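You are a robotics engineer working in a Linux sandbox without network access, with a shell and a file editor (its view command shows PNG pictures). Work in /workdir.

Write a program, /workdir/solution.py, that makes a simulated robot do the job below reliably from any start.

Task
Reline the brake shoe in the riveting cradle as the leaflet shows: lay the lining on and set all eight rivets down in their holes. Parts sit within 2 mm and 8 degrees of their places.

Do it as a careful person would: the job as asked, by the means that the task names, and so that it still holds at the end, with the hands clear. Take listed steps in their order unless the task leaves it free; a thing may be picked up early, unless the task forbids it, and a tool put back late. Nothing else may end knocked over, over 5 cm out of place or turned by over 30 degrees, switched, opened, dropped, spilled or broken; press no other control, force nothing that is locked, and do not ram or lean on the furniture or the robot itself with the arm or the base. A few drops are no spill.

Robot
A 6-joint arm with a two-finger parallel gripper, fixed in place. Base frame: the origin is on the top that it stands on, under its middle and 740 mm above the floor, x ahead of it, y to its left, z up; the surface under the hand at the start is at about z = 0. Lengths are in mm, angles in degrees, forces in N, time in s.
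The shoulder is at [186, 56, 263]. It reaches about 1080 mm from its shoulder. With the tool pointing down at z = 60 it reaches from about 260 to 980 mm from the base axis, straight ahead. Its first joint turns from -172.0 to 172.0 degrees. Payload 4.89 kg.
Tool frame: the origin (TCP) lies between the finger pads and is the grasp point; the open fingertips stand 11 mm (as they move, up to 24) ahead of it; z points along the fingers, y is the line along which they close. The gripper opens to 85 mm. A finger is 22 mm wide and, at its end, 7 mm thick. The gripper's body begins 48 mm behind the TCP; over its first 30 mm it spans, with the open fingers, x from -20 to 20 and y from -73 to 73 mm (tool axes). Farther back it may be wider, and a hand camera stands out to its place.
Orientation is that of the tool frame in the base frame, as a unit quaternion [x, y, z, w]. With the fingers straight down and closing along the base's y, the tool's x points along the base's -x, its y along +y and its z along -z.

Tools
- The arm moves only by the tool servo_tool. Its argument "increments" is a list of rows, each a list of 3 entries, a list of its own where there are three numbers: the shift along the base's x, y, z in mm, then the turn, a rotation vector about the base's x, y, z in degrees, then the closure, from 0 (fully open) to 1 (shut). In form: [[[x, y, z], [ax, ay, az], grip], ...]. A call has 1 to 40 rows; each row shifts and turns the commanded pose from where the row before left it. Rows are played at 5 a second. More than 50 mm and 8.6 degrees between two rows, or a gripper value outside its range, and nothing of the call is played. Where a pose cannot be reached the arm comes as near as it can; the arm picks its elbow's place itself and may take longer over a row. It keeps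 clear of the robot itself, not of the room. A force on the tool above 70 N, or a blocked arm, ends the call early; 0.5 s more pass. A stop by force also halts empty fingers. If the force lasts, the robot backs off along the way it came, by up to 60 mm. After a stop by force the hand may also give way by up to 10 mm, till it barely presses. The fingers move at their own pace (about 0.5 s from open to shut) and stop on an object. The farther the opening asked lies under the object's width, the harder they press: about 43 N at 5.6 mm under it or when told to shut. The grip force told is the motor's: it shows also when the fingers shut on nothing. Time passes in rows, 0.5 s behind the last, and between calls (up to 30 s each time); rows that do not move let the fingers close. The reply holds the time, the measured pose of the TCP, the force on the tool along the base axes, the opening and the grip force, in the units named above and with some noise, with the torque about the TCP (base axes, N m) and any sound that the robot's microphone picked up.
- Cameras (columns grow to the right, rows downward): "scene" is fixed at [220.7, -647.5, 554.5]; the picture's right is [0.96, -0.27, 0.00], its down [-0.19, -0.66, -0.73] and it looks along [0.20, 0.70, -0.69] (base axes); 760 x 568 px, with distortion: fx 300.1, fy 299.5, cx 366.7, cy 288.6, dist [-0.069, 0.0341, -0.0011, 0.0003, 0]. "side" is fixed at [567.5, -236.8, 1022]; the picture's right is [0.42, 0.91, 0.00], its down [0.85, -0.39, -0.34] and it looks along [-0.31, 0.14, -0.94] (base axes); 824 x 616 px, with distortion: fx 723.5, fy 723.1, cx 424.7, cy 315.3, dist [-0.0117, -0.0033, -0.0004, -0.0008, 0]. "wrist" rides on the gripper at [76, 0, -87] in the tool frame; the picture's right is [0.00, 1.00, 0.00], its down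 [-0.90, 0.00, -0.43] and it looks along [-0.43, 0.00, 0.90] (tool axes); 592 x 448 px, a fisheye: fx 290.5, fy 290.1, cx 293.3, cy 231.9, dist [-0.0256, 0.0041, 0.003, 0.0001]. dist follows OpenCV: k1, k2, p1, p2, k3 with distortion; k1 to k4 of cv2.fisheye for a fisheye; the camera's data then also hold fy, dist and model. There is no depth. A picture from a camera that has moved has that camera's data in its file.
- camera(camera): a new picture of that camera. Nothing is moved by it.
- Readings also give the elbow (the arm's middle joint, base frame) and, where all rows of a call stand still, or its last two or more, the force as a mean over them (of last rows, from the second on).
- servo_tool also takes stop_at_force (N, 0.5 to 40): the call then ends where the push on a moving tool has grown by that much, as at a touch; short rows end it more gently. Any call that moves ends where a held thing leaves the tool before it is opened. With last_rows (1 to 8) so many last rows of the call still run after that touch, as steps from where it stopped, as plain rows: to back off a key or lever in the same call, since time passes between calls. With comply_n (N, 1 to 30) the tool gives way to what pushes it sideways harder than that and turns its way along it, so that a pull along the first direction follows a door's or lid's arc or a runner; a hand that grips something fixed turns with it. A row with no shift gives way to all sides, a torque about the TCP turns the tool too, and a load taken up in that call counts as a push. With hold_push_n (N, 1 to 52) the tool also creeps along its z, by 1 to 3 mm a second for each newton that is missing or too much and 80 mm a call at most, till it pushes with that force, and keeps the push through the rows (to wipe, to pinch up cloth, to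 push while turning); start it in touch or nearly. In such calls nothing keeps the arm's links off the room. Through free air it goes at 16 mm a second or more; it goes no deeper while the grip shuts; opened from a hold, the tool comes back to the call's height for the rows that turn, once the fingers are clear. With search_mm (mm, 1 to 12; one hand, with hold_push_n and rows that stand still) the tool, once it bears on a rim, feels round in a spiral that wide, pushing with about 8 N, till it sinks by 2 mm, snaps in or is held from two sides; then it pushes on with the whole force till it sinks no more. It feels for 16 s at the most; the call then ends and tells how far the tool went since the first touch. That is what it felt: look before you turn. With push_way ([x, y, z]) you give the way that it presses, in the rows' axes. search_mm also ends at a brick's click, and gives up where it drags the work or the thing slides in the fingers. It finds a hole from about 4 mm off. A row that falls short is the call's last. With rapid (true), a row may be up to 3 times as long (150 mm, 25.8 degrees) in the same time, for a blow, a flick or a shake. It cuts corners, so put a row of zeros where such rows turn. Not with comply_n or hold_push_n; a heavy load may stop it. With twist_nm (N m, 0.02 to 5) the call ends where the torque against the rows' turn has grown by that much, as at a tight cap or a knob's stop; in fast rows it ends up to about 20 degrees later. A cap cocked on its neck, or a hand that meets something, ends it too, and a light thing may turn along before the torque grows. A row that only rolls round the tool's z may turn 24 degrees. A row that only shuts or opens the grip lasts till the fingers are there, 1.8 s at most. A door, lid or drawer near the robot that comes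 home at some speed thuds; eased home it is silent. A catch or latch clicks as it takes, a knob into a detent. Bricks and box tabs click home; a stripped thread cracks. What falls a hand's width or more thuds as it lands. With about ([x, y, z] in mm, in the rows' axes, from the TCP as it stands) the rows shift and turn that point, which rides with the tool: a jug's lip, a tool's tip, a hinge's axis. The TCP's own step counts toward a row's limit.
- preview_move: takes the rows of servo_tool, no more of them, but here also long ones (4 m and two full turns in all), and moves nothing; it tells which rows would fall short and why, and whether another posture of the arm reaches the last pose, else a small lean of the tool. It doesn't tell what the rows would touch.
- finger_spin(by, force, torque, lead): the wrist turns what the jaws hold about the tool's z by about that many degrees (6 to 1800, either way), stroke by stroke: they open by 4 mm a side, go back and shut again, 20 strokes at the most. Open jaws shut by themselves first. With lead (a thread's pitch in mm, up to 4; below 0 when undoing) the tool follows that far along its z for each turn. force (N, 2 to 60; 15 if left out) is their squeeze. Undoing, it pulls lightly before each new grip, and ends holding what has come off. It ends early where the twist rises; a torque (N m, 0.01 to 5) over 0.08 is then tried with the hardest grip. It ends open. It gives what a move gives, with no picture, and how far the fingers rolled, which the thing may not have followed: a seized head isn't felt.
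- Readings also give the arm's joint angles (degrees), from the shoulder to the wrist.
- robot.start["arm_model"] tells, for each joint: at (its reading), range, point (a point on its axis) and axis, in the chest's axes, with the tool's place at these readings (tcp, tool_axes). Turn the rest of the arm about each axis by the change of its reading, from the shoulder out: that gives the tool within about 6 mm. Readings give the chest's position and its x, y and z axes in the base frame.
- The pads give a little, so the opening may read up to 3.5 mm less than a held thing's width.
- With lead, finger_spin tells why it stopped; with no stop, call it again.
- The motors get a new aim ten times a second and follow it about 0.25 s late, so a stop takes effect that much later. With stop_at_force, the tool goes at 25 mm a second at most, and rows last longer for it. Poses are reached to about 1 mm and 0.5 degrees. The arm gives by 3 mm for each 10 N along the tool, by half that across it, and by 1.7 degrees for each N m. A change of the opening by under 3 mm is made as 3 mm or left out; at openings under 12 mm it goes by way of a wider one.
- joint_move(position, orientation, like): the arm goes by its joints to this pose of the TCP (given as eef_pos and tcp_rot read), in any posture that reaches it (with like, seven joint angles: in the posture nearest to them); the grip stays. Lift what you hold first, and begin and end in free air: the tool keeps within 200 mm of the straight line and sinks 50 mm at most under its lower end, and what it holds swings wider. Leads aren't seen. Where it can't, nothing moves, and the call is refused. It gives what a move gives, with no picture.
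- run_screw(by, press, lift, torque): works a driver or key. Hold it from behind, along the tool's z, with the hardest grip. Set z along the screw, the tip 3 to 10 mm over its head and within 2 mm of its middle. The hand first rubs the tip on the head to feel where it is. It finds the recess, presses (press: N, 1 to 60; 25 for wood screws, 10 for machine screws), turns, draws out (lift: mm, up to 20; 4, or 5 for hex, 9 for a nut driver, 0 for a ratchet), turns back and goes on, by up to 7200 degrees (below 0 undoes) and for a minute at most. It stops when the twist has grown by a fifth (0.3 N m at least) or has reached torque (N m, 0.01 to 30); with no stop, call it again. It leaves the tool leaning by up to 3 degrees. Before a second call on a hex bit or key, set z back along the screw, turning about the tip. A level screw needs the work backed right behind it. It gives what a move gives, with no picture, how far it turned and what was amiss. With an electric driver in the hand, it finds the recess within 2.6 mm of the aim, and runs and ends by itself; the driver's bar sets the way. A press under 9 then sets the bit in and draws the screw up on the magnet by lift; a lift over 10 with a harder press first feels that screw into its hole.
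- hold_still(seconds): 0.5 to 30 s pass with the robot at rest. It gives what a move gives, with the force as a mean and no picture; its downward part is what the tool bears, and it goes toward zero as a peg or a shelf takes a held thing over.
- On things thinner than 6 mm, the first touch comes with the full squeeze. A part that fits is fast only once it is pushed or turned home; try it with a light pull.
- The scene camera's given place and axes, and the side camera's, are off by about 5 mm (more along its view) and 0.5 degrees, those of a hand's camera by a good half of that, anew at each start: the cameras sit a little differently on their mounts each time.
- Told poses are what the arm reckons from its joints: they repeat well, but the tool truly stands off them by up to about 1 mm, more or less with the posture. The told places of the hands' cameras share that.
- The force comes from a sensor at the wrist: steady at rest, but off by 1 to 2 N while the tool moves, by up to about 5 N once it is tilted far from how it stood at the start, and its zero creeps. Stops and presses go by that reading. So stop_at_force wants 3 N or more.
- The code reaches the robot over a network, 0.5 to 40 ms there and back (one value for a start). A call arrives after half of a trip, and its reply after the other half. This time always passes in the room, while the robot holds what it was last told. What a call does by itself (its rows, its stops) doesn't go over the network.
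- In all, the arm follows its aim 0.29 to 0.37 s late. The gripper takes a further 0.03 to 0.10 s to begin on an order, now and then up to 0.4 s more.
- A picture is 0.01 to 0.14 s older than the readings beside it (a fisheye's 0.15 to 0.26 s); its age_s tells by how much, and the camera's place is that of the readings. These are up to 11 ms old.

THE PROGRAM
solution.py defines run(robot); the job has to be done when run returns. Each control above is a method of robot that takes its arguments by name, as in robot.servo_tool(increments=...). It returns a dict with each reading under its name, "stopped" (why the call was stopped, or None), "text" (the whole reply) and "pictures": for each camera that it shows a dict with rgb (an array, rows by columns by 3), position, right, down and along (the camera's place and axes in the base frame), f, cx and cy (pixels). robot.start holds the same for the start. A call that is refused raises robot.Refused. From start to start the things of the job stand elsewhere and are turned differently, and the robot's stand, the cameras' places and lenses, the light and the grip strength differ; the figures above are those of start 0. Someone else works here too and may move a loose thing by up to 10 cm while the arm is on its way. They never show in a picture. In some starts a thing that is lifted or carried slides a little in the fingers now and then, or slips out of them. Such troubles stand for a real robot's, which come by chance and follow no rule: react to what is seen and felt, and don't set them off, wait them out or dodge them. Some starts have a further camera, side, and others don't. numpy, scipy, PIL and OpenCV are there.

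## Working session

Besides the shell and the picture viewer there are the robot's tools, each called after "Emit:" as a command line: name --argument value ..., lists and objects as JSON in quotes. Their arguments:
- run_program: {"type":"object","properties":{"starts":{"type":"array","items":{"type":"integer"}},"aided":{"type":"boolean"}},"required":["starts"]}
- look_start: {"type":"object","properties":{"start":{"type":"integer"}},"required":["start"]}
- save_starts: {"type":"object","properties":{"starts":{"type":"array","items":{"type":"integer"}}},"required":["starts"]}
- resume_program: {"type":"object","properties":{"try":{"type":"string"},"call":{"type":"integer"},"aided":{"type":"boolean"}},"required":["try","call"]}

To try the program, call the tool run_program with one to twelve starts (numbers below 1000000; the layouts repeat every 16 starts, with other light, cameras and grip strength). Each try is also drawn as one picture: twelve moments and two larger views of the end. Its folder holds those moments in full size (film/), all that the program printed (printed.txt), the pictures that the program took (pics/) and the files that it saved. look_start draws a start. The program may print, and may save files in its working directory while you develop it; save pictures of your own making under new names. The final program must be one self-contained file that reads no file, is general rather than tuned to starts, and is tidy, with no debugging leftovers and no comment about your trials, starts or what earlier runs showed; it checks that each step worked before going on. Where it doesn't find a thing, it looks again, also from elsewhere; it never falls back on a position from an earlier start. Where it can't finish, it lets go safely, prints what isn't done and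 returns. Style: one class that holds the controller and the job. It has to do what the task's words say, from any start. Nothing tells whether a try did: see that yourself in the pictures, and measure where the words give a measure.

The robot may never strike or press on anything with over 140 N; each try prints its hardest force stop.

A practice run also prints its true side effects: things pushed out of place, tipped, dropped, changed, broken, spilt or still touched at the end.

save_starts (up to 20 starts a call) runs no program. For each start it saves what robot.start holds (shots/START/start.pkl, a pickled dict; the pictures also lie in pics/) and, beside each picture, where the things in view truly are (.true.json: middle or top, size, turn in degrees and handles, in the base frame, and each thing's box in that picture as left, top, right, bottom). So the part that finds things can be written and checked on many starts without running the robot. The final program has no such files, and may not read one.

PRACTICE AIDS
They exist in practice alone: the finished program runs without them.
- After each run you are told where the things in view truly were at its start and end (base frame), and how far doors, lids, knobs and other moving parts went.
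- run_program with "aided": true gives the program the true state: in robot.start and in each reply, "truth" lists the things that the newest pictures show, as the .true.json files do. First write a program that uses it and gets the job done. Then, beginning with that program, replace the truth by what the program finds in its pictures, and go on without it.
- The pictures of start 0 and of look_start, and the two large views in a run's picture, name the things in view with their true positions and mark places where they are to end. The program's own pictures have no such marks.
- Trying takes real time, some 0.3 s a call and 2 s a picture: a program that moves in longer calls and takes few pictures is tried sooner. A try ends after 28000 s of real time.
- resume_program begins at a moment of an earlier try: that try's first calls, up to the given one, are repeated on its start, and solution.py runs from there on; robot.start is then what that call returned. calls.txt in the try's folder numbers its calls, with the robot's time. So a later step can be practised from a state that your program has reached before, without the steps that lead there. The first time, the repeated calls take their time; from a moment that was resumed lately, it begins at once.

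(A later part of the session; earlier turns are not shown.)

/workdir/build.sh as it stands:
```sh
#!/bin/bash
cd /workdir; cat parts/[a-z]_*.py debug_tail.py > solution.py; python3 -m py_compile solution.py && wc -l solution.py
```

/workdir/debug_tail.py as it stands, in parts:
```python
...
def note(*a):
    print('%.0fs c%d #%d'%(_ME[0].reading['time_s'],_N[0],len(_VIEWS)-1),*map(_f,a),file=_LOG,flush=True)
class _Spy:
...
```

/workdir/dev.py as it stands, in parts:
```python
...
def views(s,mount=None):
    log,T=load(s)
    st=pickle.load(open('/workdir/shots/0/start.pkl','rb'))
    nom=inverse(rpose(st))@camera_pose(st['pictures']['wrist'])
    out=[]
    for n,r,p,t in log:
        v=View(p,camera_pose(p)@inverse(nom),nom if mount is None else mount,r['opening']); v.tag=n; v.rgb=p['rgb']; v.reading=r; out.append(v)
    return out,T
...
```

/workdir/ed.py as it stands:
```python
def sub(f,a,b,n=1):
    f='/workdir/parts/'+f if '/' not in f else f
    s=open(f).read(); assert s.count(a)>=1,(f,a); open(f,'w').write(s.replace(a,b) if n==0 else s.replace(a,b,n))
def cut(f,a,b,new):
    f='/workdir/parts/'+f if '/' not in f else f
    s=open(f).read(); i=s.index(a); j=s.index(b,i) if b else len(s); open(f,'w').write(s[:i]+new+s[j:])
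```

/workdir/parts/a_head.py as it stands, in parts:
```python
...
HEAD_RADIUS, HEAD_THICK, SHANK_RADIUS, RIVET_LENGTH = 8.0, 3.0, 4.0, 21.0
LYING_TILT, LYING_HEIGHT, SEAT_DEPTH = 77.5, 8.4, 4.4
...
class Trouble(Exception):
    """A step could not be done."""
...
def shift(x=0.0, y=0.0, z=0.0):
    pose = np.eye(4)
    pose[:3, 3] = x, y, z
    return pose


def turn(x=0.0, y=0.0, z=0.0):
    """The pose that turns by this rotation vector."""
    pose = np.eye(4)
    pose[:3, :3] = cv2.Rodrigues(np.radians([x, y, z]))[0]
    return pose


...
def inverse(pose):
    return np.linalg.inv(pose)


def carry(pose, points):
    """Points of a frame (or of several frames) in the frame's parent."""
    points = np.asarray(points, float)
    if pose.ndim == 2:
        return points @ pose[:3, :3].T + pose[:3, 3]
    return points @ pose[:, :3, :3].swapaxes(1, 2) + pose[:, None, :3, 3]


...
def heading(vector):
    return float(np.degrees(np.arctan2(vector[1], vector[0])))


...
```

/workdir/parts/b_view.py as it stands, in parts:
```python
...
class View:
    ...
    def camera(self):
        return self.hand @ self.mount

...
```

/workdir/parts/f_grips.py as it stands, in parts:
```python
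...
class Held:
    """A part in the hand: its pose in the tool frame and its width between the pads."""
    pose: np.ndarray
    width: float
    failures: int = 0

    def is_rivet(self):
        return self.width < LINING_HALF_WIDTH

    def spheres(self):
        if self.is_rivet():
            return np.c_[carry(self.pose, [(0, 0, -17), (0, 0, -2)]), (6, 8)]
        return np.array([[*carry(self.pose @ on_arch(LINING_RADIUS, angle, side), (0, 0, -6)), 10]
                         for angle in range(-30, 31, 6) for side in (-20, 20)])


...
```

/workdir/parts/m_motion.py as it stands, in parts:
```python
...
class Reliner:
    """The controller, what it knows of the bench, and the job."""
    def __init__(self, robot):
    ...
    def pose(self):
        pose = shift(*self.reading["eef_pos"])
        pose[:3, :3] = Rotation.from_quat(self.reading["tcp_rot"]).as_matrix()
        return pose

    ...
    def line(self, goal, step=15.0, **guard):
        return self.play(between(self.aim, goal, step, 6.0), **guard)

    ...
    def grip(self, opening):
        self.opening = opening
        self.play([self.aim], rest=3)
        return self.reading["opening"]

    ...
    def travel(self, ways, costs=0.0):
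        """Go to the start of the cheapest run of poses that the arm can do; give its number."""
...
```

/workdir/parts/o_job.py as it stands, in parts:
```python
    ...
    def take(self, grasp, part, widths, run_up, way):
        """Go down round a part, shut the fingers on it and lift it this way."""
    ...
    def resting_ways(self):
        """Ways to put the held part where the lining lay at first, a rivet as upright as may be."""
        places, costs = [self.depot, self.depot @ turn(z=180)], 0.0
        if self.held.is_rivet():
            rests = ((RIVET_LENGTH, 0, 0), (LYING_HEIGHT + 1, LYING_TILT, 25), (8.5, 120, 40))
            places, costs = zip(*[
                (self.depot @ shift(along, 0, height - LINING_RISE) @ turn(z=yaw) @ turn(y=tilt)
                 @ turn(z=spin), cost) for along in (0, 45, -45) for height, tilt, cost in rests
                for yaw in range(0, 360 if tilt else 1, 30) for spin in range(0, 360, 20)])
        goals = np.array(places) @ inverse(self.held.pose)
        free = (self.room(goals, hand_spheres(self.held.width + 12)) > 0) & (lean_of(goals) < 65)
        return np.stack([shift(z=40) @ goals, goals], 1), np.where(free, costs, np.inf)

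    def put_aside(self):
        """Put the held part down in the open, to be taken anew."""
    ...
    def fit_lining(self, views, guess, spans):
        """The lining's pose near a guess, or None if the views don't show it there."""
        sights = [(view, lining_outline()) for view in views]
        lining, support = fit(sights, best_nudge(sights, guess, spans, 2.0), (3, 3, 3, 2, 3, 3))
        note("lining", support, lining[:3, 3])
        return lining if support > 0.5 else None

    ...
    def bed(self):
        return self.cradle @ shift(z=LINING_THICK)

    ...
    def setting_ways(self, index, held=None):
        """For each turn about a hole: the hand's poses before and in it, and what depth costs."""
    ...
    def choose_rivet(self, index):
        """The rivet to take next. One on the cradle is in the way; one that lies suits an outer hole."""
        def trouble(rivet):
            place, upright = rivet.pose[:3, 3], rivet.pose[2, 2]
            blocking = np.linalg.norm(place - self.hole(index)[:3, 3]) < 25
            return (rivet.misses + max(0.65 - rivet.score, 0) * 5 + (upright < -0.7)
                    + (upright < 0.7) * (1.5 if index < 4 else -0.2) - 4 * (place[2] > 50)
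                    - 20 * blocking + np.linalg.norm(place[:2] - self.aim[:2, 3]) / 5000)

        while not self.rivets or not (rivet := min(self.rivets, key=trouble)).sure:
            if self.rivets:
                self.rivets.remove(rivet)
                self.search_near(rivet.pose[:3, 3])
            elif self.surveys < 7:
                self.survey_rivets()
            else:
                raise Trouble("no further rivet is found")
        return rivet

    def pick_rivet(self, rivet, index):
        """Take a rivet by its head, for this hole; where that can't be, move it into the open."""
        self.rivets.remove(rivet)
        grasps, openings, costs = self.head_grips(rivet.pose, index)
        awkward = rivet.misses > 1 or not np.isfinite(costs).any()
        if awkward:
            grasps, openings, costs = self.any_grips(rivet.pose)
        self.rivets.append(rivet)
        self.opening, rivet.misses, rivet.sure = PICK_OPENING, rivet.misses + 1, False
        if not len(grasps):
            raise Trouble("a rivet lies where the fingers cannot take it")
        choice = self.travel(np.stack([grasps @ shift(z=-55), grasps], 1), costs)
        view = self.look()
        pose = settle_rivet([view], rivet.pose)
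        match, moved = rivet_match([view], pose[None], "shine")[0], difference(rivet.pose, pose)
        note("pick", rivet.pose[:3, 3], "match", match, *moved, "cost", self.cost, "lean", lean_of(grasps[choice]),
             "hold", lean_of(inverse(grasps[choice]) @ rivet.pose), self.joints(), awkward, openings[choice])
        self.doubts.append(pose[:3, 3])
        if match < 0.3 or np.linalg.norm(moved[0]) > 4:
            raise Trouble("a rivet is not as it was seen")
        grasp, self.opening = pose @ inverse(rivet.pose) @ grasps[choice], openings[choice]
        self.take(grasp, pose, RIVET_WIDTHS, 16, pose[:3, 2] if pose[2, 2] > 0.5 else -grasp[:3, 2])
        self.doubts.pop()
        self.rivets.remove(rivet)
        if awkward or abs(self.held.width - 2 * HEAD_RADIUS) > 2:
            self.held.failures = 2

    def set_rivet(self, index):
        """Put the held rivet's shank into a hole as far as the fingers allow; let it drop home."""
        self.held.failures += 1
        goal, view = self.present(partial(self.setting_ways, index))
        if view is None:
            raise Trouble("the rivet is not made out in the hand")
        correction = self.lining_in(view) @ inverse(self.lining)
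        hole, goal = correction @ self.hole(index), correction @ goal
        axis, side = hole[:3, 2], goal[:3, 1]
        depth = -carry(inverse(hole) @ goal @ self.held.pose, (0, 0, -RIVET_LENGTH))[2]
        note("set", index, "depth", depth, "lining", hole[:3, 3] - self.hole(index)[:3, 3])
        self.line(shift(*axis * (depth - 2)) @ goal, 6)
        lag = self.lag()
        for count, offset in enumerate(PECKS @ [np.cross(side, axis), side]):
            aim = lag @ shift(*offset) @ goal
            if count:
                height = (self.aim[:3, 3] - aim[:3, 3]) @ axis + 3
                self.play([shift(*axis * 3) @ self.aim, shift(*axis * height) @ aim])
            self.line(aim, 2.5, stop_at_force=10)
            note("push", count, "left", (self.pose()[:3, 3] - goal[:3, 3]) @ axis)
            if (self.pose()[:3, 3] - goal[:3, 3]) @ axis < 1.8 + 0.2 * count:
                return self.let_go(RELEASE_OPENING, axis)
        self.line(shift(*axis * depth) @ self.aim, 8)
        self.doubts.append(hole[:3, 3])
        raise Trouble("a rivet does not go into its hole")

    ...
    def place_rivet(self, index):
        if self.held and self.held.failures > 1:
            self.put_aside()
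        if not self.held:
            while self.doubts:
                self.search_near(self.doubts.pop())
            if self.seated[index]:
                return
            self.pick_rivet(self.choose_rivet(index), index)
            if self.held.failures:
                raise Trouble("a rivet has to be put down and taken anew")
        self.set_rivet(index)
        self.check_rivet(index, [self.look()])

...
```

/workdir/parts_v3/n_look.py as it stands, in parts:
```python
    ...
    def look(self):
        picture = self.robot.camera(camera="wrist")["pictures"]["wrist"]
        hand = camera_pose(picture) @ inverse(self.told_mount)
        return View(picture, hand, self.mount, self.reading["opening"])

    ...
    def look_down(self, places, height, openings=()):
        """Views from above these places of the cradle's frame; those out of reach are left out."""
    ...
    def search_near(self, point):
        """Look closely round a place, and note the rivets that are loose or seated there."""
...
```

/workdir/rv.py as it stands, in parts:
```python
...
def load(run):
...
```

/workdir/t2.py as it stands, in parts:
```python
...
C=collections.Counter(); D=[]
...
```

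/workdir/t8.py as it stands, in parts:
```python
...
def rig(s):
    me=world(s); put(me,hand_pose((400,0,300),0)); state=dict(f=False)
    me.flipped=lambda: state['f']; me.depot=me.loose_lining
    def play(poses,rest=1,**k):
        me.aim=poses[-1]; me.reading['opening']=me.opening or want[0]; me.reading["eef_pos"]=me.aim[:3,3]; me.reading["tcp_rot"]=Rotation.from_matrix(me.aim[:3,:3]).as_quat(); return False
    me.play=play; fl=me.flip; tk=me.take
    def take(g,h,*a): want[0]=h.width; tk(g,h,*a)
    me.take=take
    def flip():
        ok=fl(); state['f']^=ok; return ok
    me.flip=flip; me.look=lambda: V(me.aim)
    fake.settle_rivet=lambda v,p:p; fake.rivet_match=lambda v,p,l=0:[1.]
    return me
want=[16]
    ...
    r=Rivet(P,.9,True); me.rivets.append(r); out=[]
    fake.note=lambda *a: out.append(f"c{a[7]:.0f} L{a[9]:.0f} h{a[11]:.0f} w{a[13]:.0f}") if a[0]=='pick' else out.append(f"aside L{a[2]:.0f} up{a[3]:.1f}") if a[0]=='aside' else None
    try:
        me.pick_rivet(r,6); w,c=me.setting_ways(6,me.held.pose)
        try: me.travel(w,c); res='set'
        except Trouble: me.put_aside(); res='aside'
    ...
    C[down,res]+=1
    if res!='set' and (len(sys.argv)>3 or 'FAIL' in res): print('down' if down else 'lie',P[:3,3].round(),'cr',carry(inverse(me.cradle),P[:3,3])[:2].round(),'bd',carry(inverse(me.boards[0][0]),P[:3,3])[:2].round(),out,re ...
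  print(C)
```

```bash
cd /workdir && python3 - <<'E'
from ed import *
sub('f_grips.py','    failures: int = 0\n','    tries: int = 2\n')
sub('f_grips.py','"""A part in the hand: its pose in the tool frame and its width between the pads."""','"""A part in the hand: its pose in the tool frame, its width, and the tries left to this hold."""')
sub('o_job.py','self.held.failures = 2','self.held.tries = 0')
sub('o_job.py','        self.held.failures += 1\n','        self.held.tries -= 1\n')
sub('o_job.py','''        if self.held and self.held.failures > 1:
            self.put_aside()
''','')
sub('o_job.py','''            if self.held.failures:
                raise Trouble("a rivet has to be put down and taken anew")
''','''        if not self.held.tries:
            self.put_aside()
            raise Trouble("a rivet had to be put down again")
''')
sub('o_job.py','''                self.rivets.remove(rivet)
                self.search_near(rivet.pose[:3, 3])
''','''                self.search_near(rivet.pose[:3, 3])
                self.rivets = [other for other in self.rivets if other is not rivet]
''')
s=open('t8.py').read()
s=s.replace("def take(g,h,*a): want[0]=h.width; tk(g,h,*a)","def take(g,h,*a): want[0]=16; tk(g,h,*a)")
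s=s.replace("me.flip=flip;","fake.held_rivet=lambda v,p:(p,1.); fake.note_truth=lambda *a:0; me.flip=flip;")
s=s.replace("w{a[13]:.0f}","{'PINCH' if a[13] else ''} o{a[14]:.0f}")
i=s.index("    try:\n        me.pick_rivet"); j=s.index("    C[down")
s=s[:i]+'''    t0=time.time(); res='FAIL pick'
    for k in range(3):
        try: me.pick_rivet(r,6); break
        except Trouble as e: out.append(str(e)[:18])
    out.append('%.1fs'%(time.time()-t0))
    if me.held:
        try:
            if not me.held.tries: raise Trouble
            me.travel(*me.setting_ways(6)); res='set'
        except Trouble:
            try: me.put_aside(); res='aside'
            except Trouble: res='FAIL aside'
'''+s[j:]
s=s.replace("carry(inverse(me.cradle),P[:3,3])[:2].round()","carry(inverse(me.cradle),P[:3,3])[:2].round(),round(heading(P[:3,2]))")
open('t8.py','w').write(s)
E
./build.sh; time timeout 550 python3 t8.py 1 40 v
```

```text
1765 solution.py
down [ 308. -226.    0.] cr [151.  -2.] 4 bd [-109.   -7.] ['c2 L0 h180 PINCH o15', '9.7s', 'aside L60 up-0.5'] aside
lie [ 273. -288.   20.] cr [213. -37.] -80 bd [-40. -70.] ['c2 L0 h78 PINCH o21', '13.4s', 'aside L0 up0.2'] aside
lie [ 314. -126.    8.] cr [151.   4.] -59 bd [-115.  -13.] ['c6 L12 h67 PINCH o24', '10.1s', 'aside L12 up0.2'] aside
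down [482. -25.  12.] cr [284.  13.] 84 bd [  9. -20.] ['c1 L0 h180 PINCH o15', '12.5s', 'aside L60 up-0.5'] aside
down [ 341. -370.   12.] cr [295.  31.] 53 bd [35. 26.] ['c1 L0 h180 PINCH o15', '11.5s', 'aside L60 up-0.5'] aside
lie [ 231. -298.    8.] cr [223. -79.] -99 bd [ -30. -112.] ['c8 L0 h78 PINCH o27', '9.9s', 'aside L0 up0.2'] aside
down [ 157. -213.    0.] cr [ 138. -153.] 3 bd [-115. -186.] ['c6 L24 h156 PINCH o15', '12.4s', 'aside L37 up-0.5'] aside
lie [388.   8.  20.] cr [194. -30.] 132 bd [-83. -57.] ['c6 L0 h78 PINCH o27', '7.9s', 'aside L0 up0.2'] aside
lie [ 258. -221.   20.] cr [196. -52.] -10 bd [-88. -58.] ['c1 L0 h77 PINCH o21', '14.9s', 'aside L0 up0.2'] aside
lie [191. -51.   8.] cr [ -24. -119.] -77 bd [-307.  -74.] ['the arm finds no f', 'the arm finds no f', 'c17 L24 h90 PINCH o30', '16.6s', 'aside L13 up0.2'] aside
lie [304. 199.  23.] cr [-1. 46.] 137 bd [-272.   33.] ['c8 L12 h78 PINCH o30', '15.1s', 'aside L8 up0.2'] aside
down [ 272. -187.   12.] cr [212. -38.] 179 bd [-48. -43.] ['c3 L12 h168 PINCH o15', '11.2s'] FAIL aside
lie [ 308. -290.   20.] cr [315.  -2.] 94 bd [ 56. -25.] ['c6 L0 h78 PINCH o30', '7.2s', 'aside L0 up0.2'] aside
down [ 383. -199.   12.] cr [224.  73.] 112 bd [-38.  45.] ['c1 L0 h180 PINCH o15', '12.8s', 'aside L60 up-0.5'] aside
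down [ 357. -223.    0.] cr [148.  47.] 103 bd [-112.   63.] ['c3 L0 h180 PINCH o15', '9.8s', 'aside L60 up-0.5'] aside
down [ 239. -174.   12.] cr [199. -71.] -153 bd [-61. -76.] ['c3 L12 h168 PINCH o15', '13.0s', 'aside L49 up-0.5'] aside
down [ 232. -348.    0.] cr [273. -78.] 49 bd [  20. -111.] ['c1 L0 h180 PINCH o15', '11.4s', 'aside L60 up-0.5'] aside
down [ 359. -172.   15.] cr [97. 49.] -96 bd [-156.   16.] ['c3 L12 h168 PINCH o15', '10.5s', 'aside L49 up-0.5'] aside
down [ 292. -166.    0.] cr [141. -18.] -61 bd [-136.  -16.] ['c4 L12 h168 PINCH o15', '12.0s', 'aside L50 up-0.5'] aside
lie [ 282. -242.   20.] cr [167. -28.] 77 bd [-86. -61.] ['c13 L0 h78 PINCH o30', '11.1s', 'aside L0 up0.2'] aside
down [ 338. -255.   12.] cr [180.  28.] 85 bd [-94.  20.] ['c1 L0 h180 PINCH o15', '12.8s', 'aside L60 up-0.5'] aside
lie [418. -17.  20.] cr [232. -26.] 14 bd [-45. -55.] ['c5 L0 h78 PINCH o15', '11.8s', 'aside L0 up0.2'] aside
down [185. -83.   0.] cr [   8. -125.] 155 bd [-252. -130.] ['c5 L12 h168 PINCH o15', '13.1s', 'aside L48 up-0.5'] aside
lie [ 272. -248.   20.] cr [173. -38.] -160 bd [-87. -43.] ['c4 L0 h78 PINCH o30', '12.3s', 'aside L0 up0.2'] aside
lie [ 299. -178.   20.] cr [203. -11.] 95 bd [-57. -16.] ['c16 L24 h102 PINCH o21', '13.1s', 'aside L24 up0.2'] aside
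down [381.  59.   0.] cr [153.   2.] -83 bd [-122.  -23.] ['c1 L0 h180 PINCH o15', '13.2s', 'aside L60 up-0.5'] aside
lie [274. -48.  23.] cr [ 23. -36.] -76 bd [-256.  -15.] ['the arm finds no f', 'the arm finds no f', 'the arm finds no f', '16.7s'] FAIL pick
down [ 246. -361.   12.] cr [286. -64.] -154 bd [  6. -79.] ['c1 L0 h180 PINCH o15', '13.3s', 'aside L60 up-0.5'] aside
lie [ 247. -300.   20.] cr [225. -63.] -48 bd [-35. -68.] ['c1 L0 h78 PINCH o21', '14.6s', 'aside L0 up0.2'] aside
down [268. -15.  15.] cr [ 40. -42.] -77 bd [-220.  -47.] ['the arm finds no f', 'the arm finds no f', 'the arm finds no f', '29.5s'] FAIL pick
lie [400.  69.   8.] cr [159.  21.] -23 bd [-114.   -3.] ['c3 L0 h77 PINCH o21', '12.8s', 'aside L0 up0.2'] aside
lie [ 318. -192.   23.] cr [117.   8.] 156 bd [-143.    3.] ['c7 L12 h84 PINCH o30', '14.0s', 'aside L12 up0.2'] aside
down [246. -17.   0.] cr [-58. -64.] -149 bd [-311.  -97.] ['c14 L24 h156 PINCH o18', '8.5s', 'aside L37 up-0.5'] aside
Counter({(True, 'aside'): 15, (False, 'aside'): 15, (False, 'set'): 7, (True, 'FAIL aside'): 1, (False, 'FAIL pick'): 1, (True, 'FAIL pick'): 1})
real	7m31.430s
user	7m21.205s
sys	0m7.971s
```

```bash
cd /workdir && python3 - <<'E'
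from ed import *
sub('o_job.py','''            rests = ((RIVET_LENGTH, 0, 0), (LYING_HEIGHT + 1, LYING_TILT, 25), (8.5, 120, 40))
''','''            rests = ((RIVET_LENGTH, 0, 0), (LYING_HEIGHT + 1, LYING_TILT, 25), (8.5, 120, 40),
                     (1, 180, 60))
''')
sub('o_job.py','range(0, 360 if tilt else 1, 30)','range(0, 360 if tilt % 180 else 1, 30)')
E
./build.sh; cat > exp/e6.py <<'E'

_run0=run
def run(robot):
    if robot.start['time_s']<1: return _run0(robot)
    me=Reliner.__new__(Reliner); st=dict(robot.start)
    spy=_Spy(robot); spy.start=dict(st)
    spy.start.update(robot.hold_still(seconds=0.5)); spy.start['pictures']=robot.camera(camera='wrist')['pictures']
    me.__init__(spy); _ME.append(me)
    V,me.mount,me.cradle,me.lining,me.leaflet,me.boards=_pickle.load(open('/workdir/runs/019_start9/views.pkl','rb'))
    me.cradle=shift(309.9,-75.1,98.0)@turn(z=-89.93); me.lining=None; me.opening=0.0
    try:
        view=me.look()
        lining=me.fit_lining([view],shift(z=35)@me.bed(),(6,4,6,0,4,0)); held=inverse(view.hand)@lining
        me.held=Held(held,56)
        me.line(shift(*DROP[:3])@me.aim@turn(z=DROP[3]),15)
        me.held=None; me.grip(85.0); me.line(shift(z=60)@me.aim)
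        for places in (((-270, 0), (0, -40), (270, 0)), ((-400, -90), (-150, 40), (150, -90))):
            me.look_down(places,330)
        note([t for t in _VIEWS[-1][4] if t['name'].endswith('lining')])
    except Exception: note(_tb.format_exc())
    _pickle.dump((_VIEWS,me.mount,me.cradle,me.lining,me.leaflet,me.boards),open('views.pkl','wb'))
E
sed -n '20,26p' runs/019_start9/replies.txt | cut -c1-130
```

```text
1766 solution.py
c20 servo_tool 5 [-0.2 3.7 -46.7] {} | time_s: 25.7 ; eef_pos: [289.7, 207.6, 94.8] ; tcp_rot: [-0.704, 0.707, -0.052, -0.048] ; f
c21 servo_tool 9 [0.8 -3.1 -30.5] {'stop_at_force': 8} | time_s: 28.1 ; eef_pos: [291.0, 204.6, 64.0] ; tcp_rot: [-0.704, 0.707, -
c22 servo_tool 4 [0.0 0.0 0.0] {} | time_s: 29.7 ; eef_pos: [291.1, 204.7, 64.1] ; tcp_rot: [-0.704, 0.707, -0.047, -0.048] ; forc
c23 servo_tool 6 [0.0 0.0 35.0] {} | time_s: 31.6 ; eef_pos: [290.9, 204.3, 98.8] ; tcp_rot: [-0.704, 0.707, -0.047, -0.048] ; for
c24 preview_move 29 [18.5 -283.2 22.7] {} | every row is in reach
c25 servo_tool 29 [18.5 -283.2 57.7] {} | time_s: 38.1 ; eef_pos: [309.4, -78.1, 156.6] ; tcp_rot: [0.705, 0.705, 0.049, -0.049] ;
c26 camera 0  {'camera': 'wrist'} | taken
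```

Emit:
run_program --starts '[0,5,6,10,11,12,13,14,15,16,9,3]' --aided true

```text
start 0: the program ran to its end; ended at 268 s after 187 calls; force stops 0; side effects: none; picture: runs/022_start0/film.png
truly, at the start (base frame, mm): new brake lining middle [286.0, 213.0, 32.0], turned -98.0 degrees; brass rivet middle [225.0, -30.0, 10.0], turned -107.0 degrees; brass rivet middle [396.0, -188.0, 10.0], turned 53.0 degrees; brass rivet middle [281.0, -229.0, 22.0], turned -98.0 degrees; brass rivet middle [348.0, -305.0, 22.0], turned -90.0 degrees; brass rivet middle [167.0, -301.0, 10.0], turned -59.0 degrees; brass rivet middle [348.0, -351.0, 22.0], turned -90.0 degrees; brass rivet middle [252.0, -377.0, 22.0], turned -80.0 degrees; brass rivet middle [427.0, -420.0, 22.0], turned 135.0 degrees; rivet board middle [343.0, -328.0, 10.0], turned -90.0 degrees
truly, at the end (base frame, mm): new brake lining middle [310.0, -75.0, 89.0], turned 90.0 degrees; brass rivet middle [325.0, -50.0, 92.0], turned -46.0 degrees; brass rivet middle [294.0, -101.0, 92.0], turned 32.0 degrees; brass rivet middle [325.0, -100.0, 92.0], turned -100.0 degrees; brass rivet middle [294.0, -1.0, 76.0], turned -53.0 degrees; brass rivet middle [326.0, -1.0, 76.0], turned 13.0 degrees; brass rivet middle [294.0, -149.0, 76.0], turned -102.0 degrees; brass rivet middle [294.0, -49.0, 92.0], turned -33.0 degrees; brass rivet middle [326.0, -149.0, 76.0], turned 125.0 degrees; riveting cradle middle [310.0, -75.0, 49.0], turned -90.0 degrees; rivet board middle [343.0, -328.0, 10.0], turned -90.0 degrees; relining leaflet middle [571.0, -56.0, 133.0], turned -92.0 degrees; lining board middle [306.0, 210.0, 6.0], turned -98.0 degrees

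start 5: the program ran to its end; ended at 335 s after 220 calls; force stops 0; side effects: none; picture: runs/022_start5/film.png
truly, at the start (base frame, mm): new brake lining middle [294.0, 209.0, 32.0], turned -91.0 degrees; brass rivet middle [212.0, -205.0, 10.0], turned -178.0 degrees; brass rivet middle [403.0, -9.0, 10.0], turned 104.0 degrees; brass rivet middle [238.0, -446.0, 6.0], turned 68.0 degrees; brass rivet middle [320.0, -312.0, 22.0], turned -90.0 degrees; brass rivet middle [286.0, -293.0, 22.0], turned 132.0 degrees; brass rivet middle [320.0, -358.0, 22.0], turned -90.0 degrees; brass rivet middle [179.0, -419.0, 10.0], turned 23.0 degrees; brass rivet middle [347.0, -442.0, 10.0], turned 125.0 degrees; rivet board middle [315.0, -335.0, 10.0], turned -90.0 degrees
truly, at the end (base frame, mm): new brake lining middle [310.0, -75.0, 89.0], turned 90.0 degrees; brass rivet middle [294.0, -101.0, 92.0], turned 157.0 degrees; brass rivet middle [326.0, -49.0, 92.0], turned 93.0 degrees; brass rivet middle [326.0, -149.0, 76.0], turned 56.0 degrees; brass rivet middle [294.0, -1.0, 76.0], turned -83.0 degrees; brass rivet middle [326.0, -101.0, 92.0], turned 131.0 degrees; brass rivet middle [326.0, -1.0, 76.0], turned -10.0 degrees; brass rivet middle [294.0, -149.0, 76.0], turned 169.0 degrees; brass rivet middle [294.0, -49.0, 92.0], turned 101.0 degrees; riveting cradle middle [310.0, -75.0, 49.0], turned -90.0 degrees; rivet board middle [315.0, -335.0, 10.0], turned -90.0 degrees; relining leaflet middle [575.0, -107.0, 133.0], turned -91.0 degrees; lining board middle [314.0, 209.0, 6.0], turned -91.0 degrees

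start 6: the program ran to its end; ended at 450 s after 287 calls; force stops 0; side effects: none; picture: runs/022_start6/film.png
truly, at the start (base frame, mm): new brake lining middle [299.0, 197.0, 32.0], turned -90.0 degrees; brass rivet middle [224.0, -109.0, 10.0], turned 146.0 degrees; brass rivet middle [406.0, -443.0, 10.0], turned -170.0 degrees; brass rivet middle [210.0, -212.0, 10.0], turned 100.0 degrees; brass rivet middle [320.0, -312.0, 22.0], turned -90.0 degrees; brass rivet middle [304.0, -230.0, 10.0], turned -151.0 degrees; brass rivet middle [320.0, -358.0, 22.0], turned -90.0 degrees; brass rivet middle [303.0, -430.0, 22.0], turned -108.0 degrees; brass rivet middle [404.0, -158.0, 10.0], turned 147.0 degrees; relining leaflet middle [570.0, -42.0, 133.0], turned -93.0 degrees; lining board middle [319.0, 197.0, 6.0], turned -90.0 degrees; riveting cradle middle [310.0, -75.0, 49.0], turned -90.0 degrees
truly, at the end (base frame, mm): new brake lining middle [310.0, -75.0, 89.0], turned 90.0 degrees; brass rivet middle [325.0, -49.0, 92.0], turned 146.0 degrees; brass rivet middle [326.0, -149.0, 76.0], turned -100.0 degrees; brass rivet middle [326.0, -1.0, 76.0], turned 151.0 degrees; brass rivet middle [294.0, -149.0, 76.0], turned -110.0 degrees; brass rivet middle [326.0, -101.0, 92.0], turned -147.0 degrees; brass rivet middle [294.0, -50.0, 92.0], turned -92.0 degrees; brass rivet middle [294.0, -1.0, 76.0], turned -126.0 degrees; brass rivet middle [294.0, -101.0, 92.0], turned 115.0 degrees; riveting cradle middle [310.0, -75.0, 49.0], turned -90.0 degrees; rivet board middle [316.0, -334.0, 10.0], turned -90.0 degrees; relining leaflet middle [570.0, -42.0, 133.0], turned -93.0 degrees; lining board middle [319.0, 197.0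, 6.0], turned -90.0 degrees

start 10: the program ran to its end; ended at 295 s after 200 calls; force stops 0; side effects: none; picture: runs/022_start10/film.png
truly, at the start (base frame, mm): new brake lining middle [299.0, 195.0, 32.0], turned -99.0 degrees; brass rivet middle [304.0, -232.0, 10.0], turned -24.0 degrees; brass rivet middle [412.0, -146.0, 10.0], turned -179.0 degrees; brass rivet middle [202.0, -478.0, 10.0], turned 174.0 degrees; brass rivet middle [340.0, -317.0, 22.0], turned -87.0 degrees; brass rivet middle [180.0, -394.0, 10.0], turned -39.0 degrees; brass rivet middle [342.0, -363.0, 22.0], turned -87.0 degrees; brass rivet middle [232.0, -179.0, 10.0], turned -124.0 degrees; brass rivet middle [373.0, -444.0, 10.0], turned -180.0 degrees; rivet board middle [336.0, -340.0, 10.0], turned -87.0 degrees; relining leaflet middle [572.0, -101.0, 133.0], turned -90.0 degrees; riveting cradle middle [310.0, -75.0, 49.0], turned -90.0 degrees
truly, at the end (base frame, mm): new brake lining middle [310.0, -74.0, 89.0], turned 90.0 degrees; brass rivet middle [326.0, -100.0, 92.0], turned -28.0 degrees; brass rivet middle [294.0, -100.0, 92.0], turned 141.0 degrees; brass rivet middle [294.0, -149.0, 77.0], turned -117.0 degrees; brass rivet middle [326.0, -1.0, 76.0], turned -31.0 degrees; brass rivet middle [295.0, -1.0, 76.0], turned 12.0 degrees; brass rivet middle [326.0, -149.0, 77.0], turned -82.0 degrees; brass rivet middle [326.0, -49.0, 92.0], turned -103.0 degrees; brass rivet middle [294.0, -49.0, 92.0], turned -124.0 degrees; riveting cradle middle [310.0, -75.0, 49.0], turned -90.0 degrees; relining leaflet middle [572.0, -101.0, 133.0], turned -90.0 degrees; rivet board middle [336.0, -340.0, 10.0], turned -87.0 degrees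; lining board middle [319.0, 192.0, 6.0], turned -99.0 degrees

start 11: the program ran to its end; ended at 338 s after 213 calls; force stops 0; side effects: none; picture: runs/022_start11/film.png
truly, at the start (base frame, mm): new brake lining middle [53.0, 356.0, 32.0], turned -45.0 degrees; brass rivet middle [195.0, 109.0, 10.0], turned 122.0 degrees; brass rivet middle [576.0, -66.0, 10.0], turned 143.0 degrees; brass rivet middle [532.0, -102.0, 22.0], turned -16.0 degrees; brass rivet middle [474.0, 14.0, 22.0], turned -41.0 degrees; brass rivet middle [433.0, -72.0, 22.0], turned -133.0 degrees; brass rivet middle [508.0, -16.0, 22.0], turned -41.0 degrees; brass rivet middle [460.0, -124.0, 10.0], turned -52.0 degrees; brass rivet middle [505.0, 111.0, 22.0], turned -52.0 degrees; rivet board middle [488.0, -4.0, 10.0], turned -41.0 degrees
truly, at the end (base frame, mm): new brake lining middle [272.0, 166.0, 89.0], turned 135.0 degrees; brass rivet middle [265.0, 196.0, 92.0], turned 124.0 degrees; brass rivet middle [313.0, 103.0, 76.0], turned -166.0 degrees; brass rivet middle [243.0, 173.0, 92.0], turned 56.0 degrees; brass rivet middle [301.0, 159.0, 92.0], turned -24.0 degrees; brass rivet middle [209.0, 207.0, 76.0], turned -33.0 degrees; brass rivet middle [231.0, 230.0, 76.0], turned 59.0 degrees; brass rivet middle [336.0, 125.0, 76.0], turned 77.0 degrees; brass rivet middle [279.0, 137.0, 92.0], turned -51.0 degrees; riveting cradle middle [272.0, 166.0, 49.0], turned -45.0 degrees; relining leaflet middle [435.0, 384.0, 133.0], turned -45.0 degrees; rivet board middle [488.0, -5.0, 10.0], turned -41.0 degrees; lining board middle [67.0, 371.0, 6.0], turned -45.0 degrees

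start 12: the program ran to its end; ended at 279 s after 188 calls; force stops 0; side effects: none; picture: runs/022_start12/film.png
truly, at the start (base frame, mm): new brake lining middle [295.0, 185.0, 32.0], turned -90.0 degrees; brass rivet middle [179.0, -344.0, 10.0], turned 88.0 degrees; brass rivet middle [391.0, -350.0, 22.0], turned 92.0 degrees; brass rivet middle [198.0, -278.0, 10.0], turned -95.0 degrees; brass rivet middle [353.0, -326.0, 22.0], turned -89.0 degrees; brass rivet middle [197.0, -477.0, 10.0], turned -113.0 degrees; brass rivet middle [354.0, -372.0, 22.0], turned -89.0 degrees; brass rivet middle [265.0, -277.0, 22.0], turned -92.0 degrees; brass rivet middle [429.0, -300.0, 22.0], turned -13.0 degrees; rivet board middle [348.0, -350.0, 10.0], turned -89.0 degrees
truly, at the end (base frame, mm): new brake lining middle [311.0, -74.0, 89.0], turned 90.0 degrees; brass rivet middle [295.0, -149.0, 77.0], turned 170.0 degrees; brass rivet middle [326.0, -1.0, 76.0], turned 153.0 degrees; brass rivet middle [294.0, -100.0, 92.0], turned -103.0 degrees; brass rivet middle [326.0, -100.0, 92.0], turned -85.0 degrees; brass rivet middle [294.0, -49.0, 92.0], turned -124.0 degrees; brass rivet middle [326.0, -148.0, 77.0], turned -79.0 degrees; brass rivet middle [326.0, -49.0, 92.0], turned -56.0 degrees; brass rivet middle [294.0, -1.0, 76.0], turned 31.0 degrees; riveting cradle middle [310.0, -75.0, 49.0], turned -90.0 degrees; relining leaflet middle [582.0, -84.0, 133.0], turned -90.0 degrees; rivet board middle [348.0, -349.0, 10.0], turned -89.0 degrees; lining board middle [315.0, 185.0, 6.0], turned -90.0 degrees

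start 13: the program ran to its end; ended at 466 s after 283 calls; force stops 0; side effects: none; picture: runs/022_start13/film.png
truly, at the start (base frame, mm): new brake lining middle [289.0, 286.0, 32.0], turned -88.0 degrees; brass rivet middle [233.0, -239.0, 22.0], turned -115.0 degrees; brass rivet middle [399.0, -71.0, 10.0], turned 22.0 degrees; brass rivet middle [189.0, -294.0, 10.0], turned -157.0 degrees; brass rivet middle [320.0, -212.0, 22.0], turned -90.0 degrees; brass rivet middle [225.0, -106.0, 10.0], turned 37.0 degrees; brass rivet middle [320.0, -258.0, 22.0], turned -90.0 degrees; brass rivet middle [213.0, -33.0, 10.0], turned -143.0 degrees; brass rivet middle [357.0, -378.0, 10.0], turned 98.0 degrees; rivet board middle [315.0, -235.0, 10.0], turned -90.0 degrees; relining leaflet middle [575.0, 20.0, 133.0], turned -91.0 degrees
truly, at the end (base frame, mm): new brake lining middle [310.0, 25.0, 89.0], turned -90.0 degrees; brass rivet middle [325.0, -1.0, 92.0], turned -118.0 degrees; brass rivet middle [294.0, 0.0, 92.0], turned 30.0 degrees; brass rivet middle [325.0, 99.0, 76.0], turned -100.0 degrees; brass rivet middle [294.0, -49.0, 76.0], turned -79.0 degrees; brass rivet middle [326.0, -49.0, 76.0], turned 152.0 degrees; brass rivet middle [294.0, 99.0, 76.0], turned 53.0 degrees; brass rivet middle [326.0, 51.0, 92.0], turned -101.0 degrees; brass rivet middle [294.0, 51.0, 92.0], turned 101.0 degrees; riveting cradle middle [310.0, 25.0, 49.0], turned -90.0 degrees; rivet board middle [315.0, -235.0, 10.0], turned -90.0 degrees; relining leaflet middle [575.0, 20.0, 133.0], turned -91.0 degrees; lining board middle [309.0, 287.0, 6.0], turned -88.0 degrees

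start 14: the program ran to its end; ended at 292 s after 190 calls; force stops 0; side effects: none; picture: runs/022_start14/film.png
truly, at the start (base frame, mm): new brake lining middle [305.0, 297.0, 32.0], turned -93.0 degrees; brass rivet middle [227.0, -44.0, 10.0], turned -122.0 degrees; brass rivet middle [399.0, -30.0, 10.0], turned -152.0 degrees; brass rivet middle [266.0, -126.0, 10.0], turned 65.0 degrees; brass rivet middle [331.0, -224.0, 22.0], turned -99.0 degrees; brass rivet middle [213.0, -327.0, 22.0], turned -169.0 degrees; brass rivet middle [324.0, -270.0, 22.0], turned -99.0 degrees; brass rivet middle [254.0, -217.0, 22.0], turned 172.0 degrees; brass rivet middle [360.0, -274.0, 22.0], turned -25.0 degrees; relining leaflet middle [569.0, 38.0, 133.0], turned -93.0 degrees; lining board middle [325.0, 296.0, 6.0], turned -93.0 degrees; riveting cradle middle [310.0, 25.0, 49.0], turned -90.0 degrees
truly, at the end (base frame, mm): new brake lining middle [310.0, 25.0, 89.0], turned -90.0 degrees; brass rivet middle [325.0, 51.0, 92.0], turned 169.0 degrees; brass rivet middle [294.0, -1.0, 92.0], turned 176.0 degrees; brass rivet middle [326.0, -1.0, 92.0], turned 100.0 degrees; brass rivet middle [294.0, 99.0, 76.0], turned -53.0 degrees; brass rivet middle [294.0, 51.0, 92.0], turned -148.0 degrees; brass rivet middle [294.0, -49.0, 76.0], turned -122.0 degrees; brass rivet middle [326.0, 99.0, 76.0], turned -10.0 degrees; brass rivet middle [325.0, -49.0, 76.0], turned -30.0 degrees; riveting cradle middle [310.0, 25.0, 49.0], turned -90.0 degrees; relining leaflet middle [569.0, 38.0, 133.0], turned -93.0 degrees; rivet board middle [322.0, -246.0, 10.0], turned -99.0 degrees; lining board middle [325.0, 296.0, 6.0], turned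 -93.0 degrees

start 15: the program ran to its end; ended at 318 s after 218 calls; force stops 0; side effects: none; picture: runs/022_start15/film.png
truly, at the start (base frame, mm): new brake lining middle [291.0, 215.0, 32.0], turned -94.0 degrees; brass rivet middle [219.0, -109.0, 10.0], turned 0.0 degrees; brass rivet middle [416.0, -166.0, 10.0], turned -67.0 degrees; brass rivet middle [221.0, -339.0, 22.0], turned 175.0 degrees; brass rivet middle [320.0, -312.0, 22.0], turned -90.0 degrees; brass rivet middle [220.0, -425.0, 22.0], turned 171.0 degrees; brass rivet middle [320.0, -358.0, 22.0], turned -90.0 degrees; brass rivet middle [217.0, -462.0, 10.0], turned 46.0 degrees; brass rivet middle [356.0, -224.0, 10.0], turned 10.0 degrees; relining leaflet middle [548.0, -82.0, 133.0], turned -89.0 degrees; lining board middle [311.0, 213.0, 6.0], turned -94.0 degrees
truly, at the end (base frame, mm): new brake lining middle [310.0, -75.0, 89.0], turned 90.0 degrees; brass rivet middle [326.0, -49.0, 92.0], turned -11.0 degrees; brass rivet middle [294.0, -100.0, 92.0], turned -63.0 degrees; brass rivet middle [325.0, -1.0, 76.0], turned -104.0 degrees; brass rivet middle [294.0, -1.0, 76.0], turned -76.0 degrees; brass rivet middle [325.0, -149.0, 77.0], turned -170.0 degrees; brass rivet middle [294.0, -149.0, 77.0], turned -170.0 degrees; brass rivet middle [294.0, -49.0, 92.0], turned 125.0 degrees; brass rivet middle [325.0, -100.0, 92.0], turned 28.0 degrees; riveting cradle middle [310.0, -75.0, 49.0], turned -90.0 degrees; relining leaflet middle [548.0, -82.0, 133.0], turned -89.0 degrees; rivet board middle [315.0, -335.0, 10.0], turned -90.0 degrees; lining board middle [311.0, 213.0, 6.0], turned -94.0 degrees

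start 16: the program ran to its end; ended at 287 s after 195 calls; force stops 0; side effects: none; picture: runs/022_start16/film.png
truly, at the start (base frame, mm): new brake lining middle [286.0, 213.0, 32.0], turned -98.0 degrees; brass rivet middle [225.0, -30.0, 10.0], turned -107.0 degrees; brass rivet middle [396.0, -188.0, 10.0], turned 53.0 degrees; brass rivet middle [281.0, -229.0, 22.0], turned -98.0 degrees; brass rivet middle [348.0, -305.0, 22.0], turned -90.0 degrees; brass rivet middle [167.0, -301.0, 10.0], turned -59.0 degrees; brass rivet middle [348.0, -351.0, 22.0], turned -90.0 degrees; brass rivet middle [252.0, -377.0, 22.0], turned -80.0 degrees; brass rivet middle [427.0, -420.0, 22.0], turned 135.0 degrees; relining leaflet middle [571.0, -56.0, 133.0], turned -92.0 degrees; riveting cradle middle [310.0, -75.0, 49.0], turned -90.0 degrees; rivet board middle [343.0, -328.0, 10.0], turned -90.0 degrees
truly, at the end (base frame, mm): new brake lining middle [309.0, -75.0, 89.0], turned 90.0 degrees; brass rivet middle [325.0, -49.0, 92.0], turned -44.0 degrees; brass rivet middle [294.0, -101.0, 92.0], turned 30.0 degrees; brass rivet middle [325.0, -101.0, 92.0], turned -102.0 degrees; brass rivet middle [294.0, -1.0, 76.0], turned -51.0 degrees; brass rivet middle [325.0, -1.0, 76.0], turned 127.0 degrees; brass rivet middle [294.0, -149.0, 76.0], turned -78.0 degrees; brass rivet middle [294.0, -49.0, 92.0], turned -33.0 degrees; brass rivet middle [326.0, -149.0, 76.0], turned 149.0 degrees; riveting cradle middle [310.0, -75.0, 49.0], turned -90.0 degrees; rivet board middle [343.0, -326.0, 10.0], turned -90.0 degrees; relining leaflet middle [571.0, -56.0, 133.0], turned -92.0 degrees; lining board middle [306.0, 210.0, 6.0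], turned -98.0 degrees

start 9: the program ran to its end; ended at 297 s after 207 calls; force stops 0; side effects: none; picture: runs/022_start9/film.png
truly, at the start (base frame, mm): new brake lining middle [291.0, 202.0, 32.0], turned -90.0 degrees; brass rivet middle [205.0, -390.0, 6.0], turned 109.0 degrees; brass rivet middle [379.0, -256.0, 22.0], turned 47.0 degrees; brass rivet middle [296.0, -412.0, 22.0], turned 161.0 degrees; brass rivet middle [314.0, -319.0, 22.0], turned -81.0 degrees; brass rivet middle [215.0, -199.0, 10.0], turned 29.0 degrees; brass rivet middle [321.0, -364.0, 22.0], turned -81.0 degrees; brass rivet middle [211.0, -89.0, 10.0], turned -59.0 degrees; brass rivet middle [402.0, -333.0, 22.0], turned -132.0 degrees; rivet board middle [312.0, -342.0, 10.0], turned -81.0 degrees
truly, at the end (base frame, mm): new brake lining middle [311.0, -75.0, 89.0], turned 90.0 degrees; brass rivet middle [326.0, -149.0, 76.0], turned -164.0 degrees; brass rivet middle [326.0, -101.0, 92.0], turned 55.0 degrees; brass rivet middle [294.0, -49.0, 92.0], turned -148.0 degrees; brass rivet middle [295.0, -1.0, 76.0], turned -31.0 degrees; brass rivet middle [295.0, -100.0, 92.0], turned 32.0 degrees; brass rivet middle [294.0, -149.0, 76.0], turned 10.0 degrees; brass rivet middle [326.0, -49.0, 92.0], turned -11.0 degrees; brass rivet middle [326.0, -1.0, 76.0], turned -53.0 degrees; riveting cradle middle [310.0, -75.0, 49.0], turned -90.0 degrees; relining leaflet middle [556.0, -38.0, 133.0], turned -93.0 degrees; rivet board middle [312.0, -342.0, 10.0], turned -81.0 degrees; lining board middle [311.0, 202.0, 6.0], turned -90.0 degrees

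start 3: the program ran to its end; ended at 459 s after 316 calls; force stops 0; side effects: none; picture: runs/022_start3/film.png
truly, at the start (base frame, mm): new brake lining middle [293.0, 307.0, 32.0], turned -98.0 degrees; brass rivet middle [256.0, -127.0, 6.0], turned 170.0 degrees; brass rivet middle [392.0, 155.0, 10.0], turned -168.0 degrees; brass rivet middle [224.0, -53.0, 10.0], turned 32.0 degrees; brass rivet middle [332.0, -217.0, 22.0], turned -90.0 degrees; brass rivet middle [168.0, -317.0, 10.0], turned 104.0 degrees; brass rivet middle [332.0, -263.0, 22.0], turned -90.0 degrees; brass rivet middle [252.0, -345.0, 10.0], turned -135.0 degrees; brass rivet middle [409.0, -174.0, 22.0], turned 101.0 degrees; relining leaflet middle [552.0, 62.0, 133.0], turned -89.0 degrees; riveting cradle middle [310.0, 25.0, 49.0], turned -90.0 degrees; rivet board middle [327.0, -240.0, 10.0], turned -90.0 degrees
truly, at the end (base frame, mm): new brake lining middle [310.0, 26.0, 89.0], turned -90.0 degrees; brass rivet middle [294.0, -49.0, 77.0], turned -52.0 degrees; brass rivet middle [325.0, 51.0, 92.0], turned 79.0 degrees; brass rivet middle [325.0, 99.0, 76.0], turned -31.0 degrees; brass rivet middle [325.0, 0.0, 92.0], turned 33.0 degrees; brass rivet middle [326.0, -49.0, 77.0], turned -137.0 degrees; brass rivet middle [294.0, 99.0, 76.0], turned 78.0 degrees; brass rivet middle [294.0, 51.0, 92.0], turned -79.0 degrees; brass rivet middle [294.0, 0.0, 92.0], turned 89.0 degrees; riveting cradle middle [310.0, 25.0, 49.0], turned -90.0 degrees; relining leaflet middle [552.0, 62.0, 133.0], turned -89.0 degrees; rivet board middle [327.0, -240.0, 10.0], turned -90.0 degrees; lining board middle [312.0, 304.0, 6.0], turned -98.0 degrees
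```

```bash
cd /workdir && cp -r parts parts_v4 && python3 summ.py 22 700; cat runs/022_*/printed.txt | head
```

```text
start0  L:0.3 off[1.1 -0.1 0.1 -0.3 -0.1 -0.3] f s0d16:0.3 s1d15:0.3 s2d16:0.4 s3d16:-0.3 s4d16:0.3 s5d16:-0.5 f s6d16:0.5 s7d16:-0.2 | 268s cpu19
start3  f L:8.0,0.3 off[-1.9 0.8 0.3 -0.3 -0.1 0.0] f f s0d16:5.8,9.0,0.4 s1d16:7.1,9.2,4.5,6.7,8.6,7.5,8.1,7.8,6.1 <c112#20 a rivet does not go into its hole> s1d15:0.4 s2d16:0.9 s3d16:3.4,6.5,7.0,6.9,6.5,6.8,6.7,8.2,6.6 <c174#30 a rivet does not go into its hole> s3d16:-0.4 <c192#35 a rivet lies where the fingers cannot take> s4d15:4.5,6.3,6.7,6.8,3.6,7.7,2.8 again#40:other PRESS0.9 <c237#42 the part is not between the fingers> s5d15:5.8,5.8,-0.6 f s6d15:0.7 again#55:seated s7d16:0.6 | 459s cpu40
start5  L:8.2,0.5 off[-1.0 1.5 0.1 -0.4 -0.1 -0.1] f s0d16:-0.0 s1d16:0.4 s2d16:0.3 s3d16:0.5 s4d16:0.2 s5d16:-0.4 f s6d16:6.7,8.0,6.5,7.1,0.9 s7d15:6.9,6.1,8.4,8.2,6.7,8.1,8.1,-0.8 | 335s cpu21
start6  L:7.0,0.1 off[-1.8 1.3 0.1 0.0 -0.1 -0.1] f <c67#16 the part is not between the fingers> s0d16:0.0 s1d16:0.8 [#27 held 0.60 [1.7 -0.0 1.2][-1.6 1.2 -0.0]] s2d16:6.9,-0.2 s3d16:-0.4 [#34 held 0.00 [-0.1 0.0 -0.1][-0.1 -0.0 0.0]] ASIDE <c156#34 a rivet had to be put down again> s4d15:0.0rrrrrrrrrrrrrr <c183#41 the arm finds no free way>rrrrrrrrrrrrrr <c183#41 the arm finds no free way>rrrrrrrrrrrrrr <c183#41 the arm finds no free way>rrrrr f f [#46 held 0.54 [1.6 -0.0 1.1][0.6 1.8 -0.0]] s5d16:0.9 f s6d16:0.1 [#56 held 0.63 [-1.9 -0.1 -1.3][0.9 2.5 -0.0]] s7d14:7.1,8.5,6.7,8.7,8.7,8.6,8.6,8.8,7.0 <c272#57 a rivet does not go into its hole> s7d14:0.4 | 450s cpu165
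start9  L:6.9,-0.2 off[-0.3 0.9 0.2 -0.3 -0.3 -0.0] f s0d16:7.1,8.5,0.5 s1d15:0.9 s2d16:0.3 s3d16:0.1 s4d16:-0.0 s5d16:0.0 f s6d14:0.3 s7d15:0.3 again#44:seated | 296s cpu21
start10  L:6.8,-0.0 off[-2.1 1.0 0.3 -0.2 0.2 -0.0] f s0d16:0.7 s1d16:0.2 s2d16:0.7 s3d16:0.3 s4d16:0.3 s5d16:0.0 f s6d16:0.3 s7d16:0.7 again#43:seated | 295s cpu29
start11  L:5.2 <c29#6 the arm fell short of its aim> L:7.1,-0.5 off[-0.9 0.3 0.0 0.1 0.2 0.0] f s0d16:0.3r s1d15:0.3 s2d16:0.2 s3d16:0.4 s4d16:0.7 s5d16:0.5 <c165#35 the part is not between the fingers> s6d16:7.5,0.3 s7d15:0.0 | 338s cpu23
start12  L:4.7,-0.3 off[-1.3 2.1 -0.3 -0.2 -0.0 0.3] f s0d16:0.1 s1d16:0.7 s2d16:0.1 s3d16:0.5 s4d16:0.3 s5d16:0.1 f s6d16:0.1 s7d16:0.4 | 279s cpu19
start13  f L:0.0 off[-0.2 0.9 0.2 -0.0 0.2 -0.1] f f s0d16:-0.2rr s1d15:0.2 s2d16:-0.2 <c117#25 the part is not between the fingers> s3d16:-0.2 <c142#31 the arm finds no free way> s4d16:0.3 s5d16:0.3 <c181#40 the arm finds no free way> s6d16:0.5 <c210#47 the fingers met something on the way to a > <c225#51 the fingers met something on the way to a > ASIDE <c252#57 a rivet had to be put down again> s7d15:0.1 | 466s cpu72
start14  f L:4.5,-0.9 off[-0.7 1.1 0.1 -0.6 -0.1 -0.5] f s0d16:0.3 f s1d15:0.4 s2d16:0.2 s3d16:0.2 s4d16:-0.2 s5d16:0.3 s6d16:-0.7 s7d16:0.1 | 292s cpu20
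start15  L:6.8,-0.0 off[-1.8 -0.6 -0.3 -0.3 -0.1 -0.1] f s0d16:3.5,0.2 s1d16:3.1,6.4,7.3,3.1,3.9,-0.3 s2d16:0.0 s3d16:0.6 s4d16:0.8 s5d16:0.4 f s6d15:0.2 <c185#38 a rivet is not as it was seen> s7d13:0.2 | 318s cpu23
start16  L:0.4 off[0.1 0.1 0.1 -0.3 -0.1 0.1] f s0d16:6.3,7.4,0.1 s1d15:-0.3 s2d16:0.4 s3d16:1.2 s4d16:4.2,7.6,-0.4 s5d16:0.5 f s6d16:0.2 s7d16:0.3 | 287s cpu21
```

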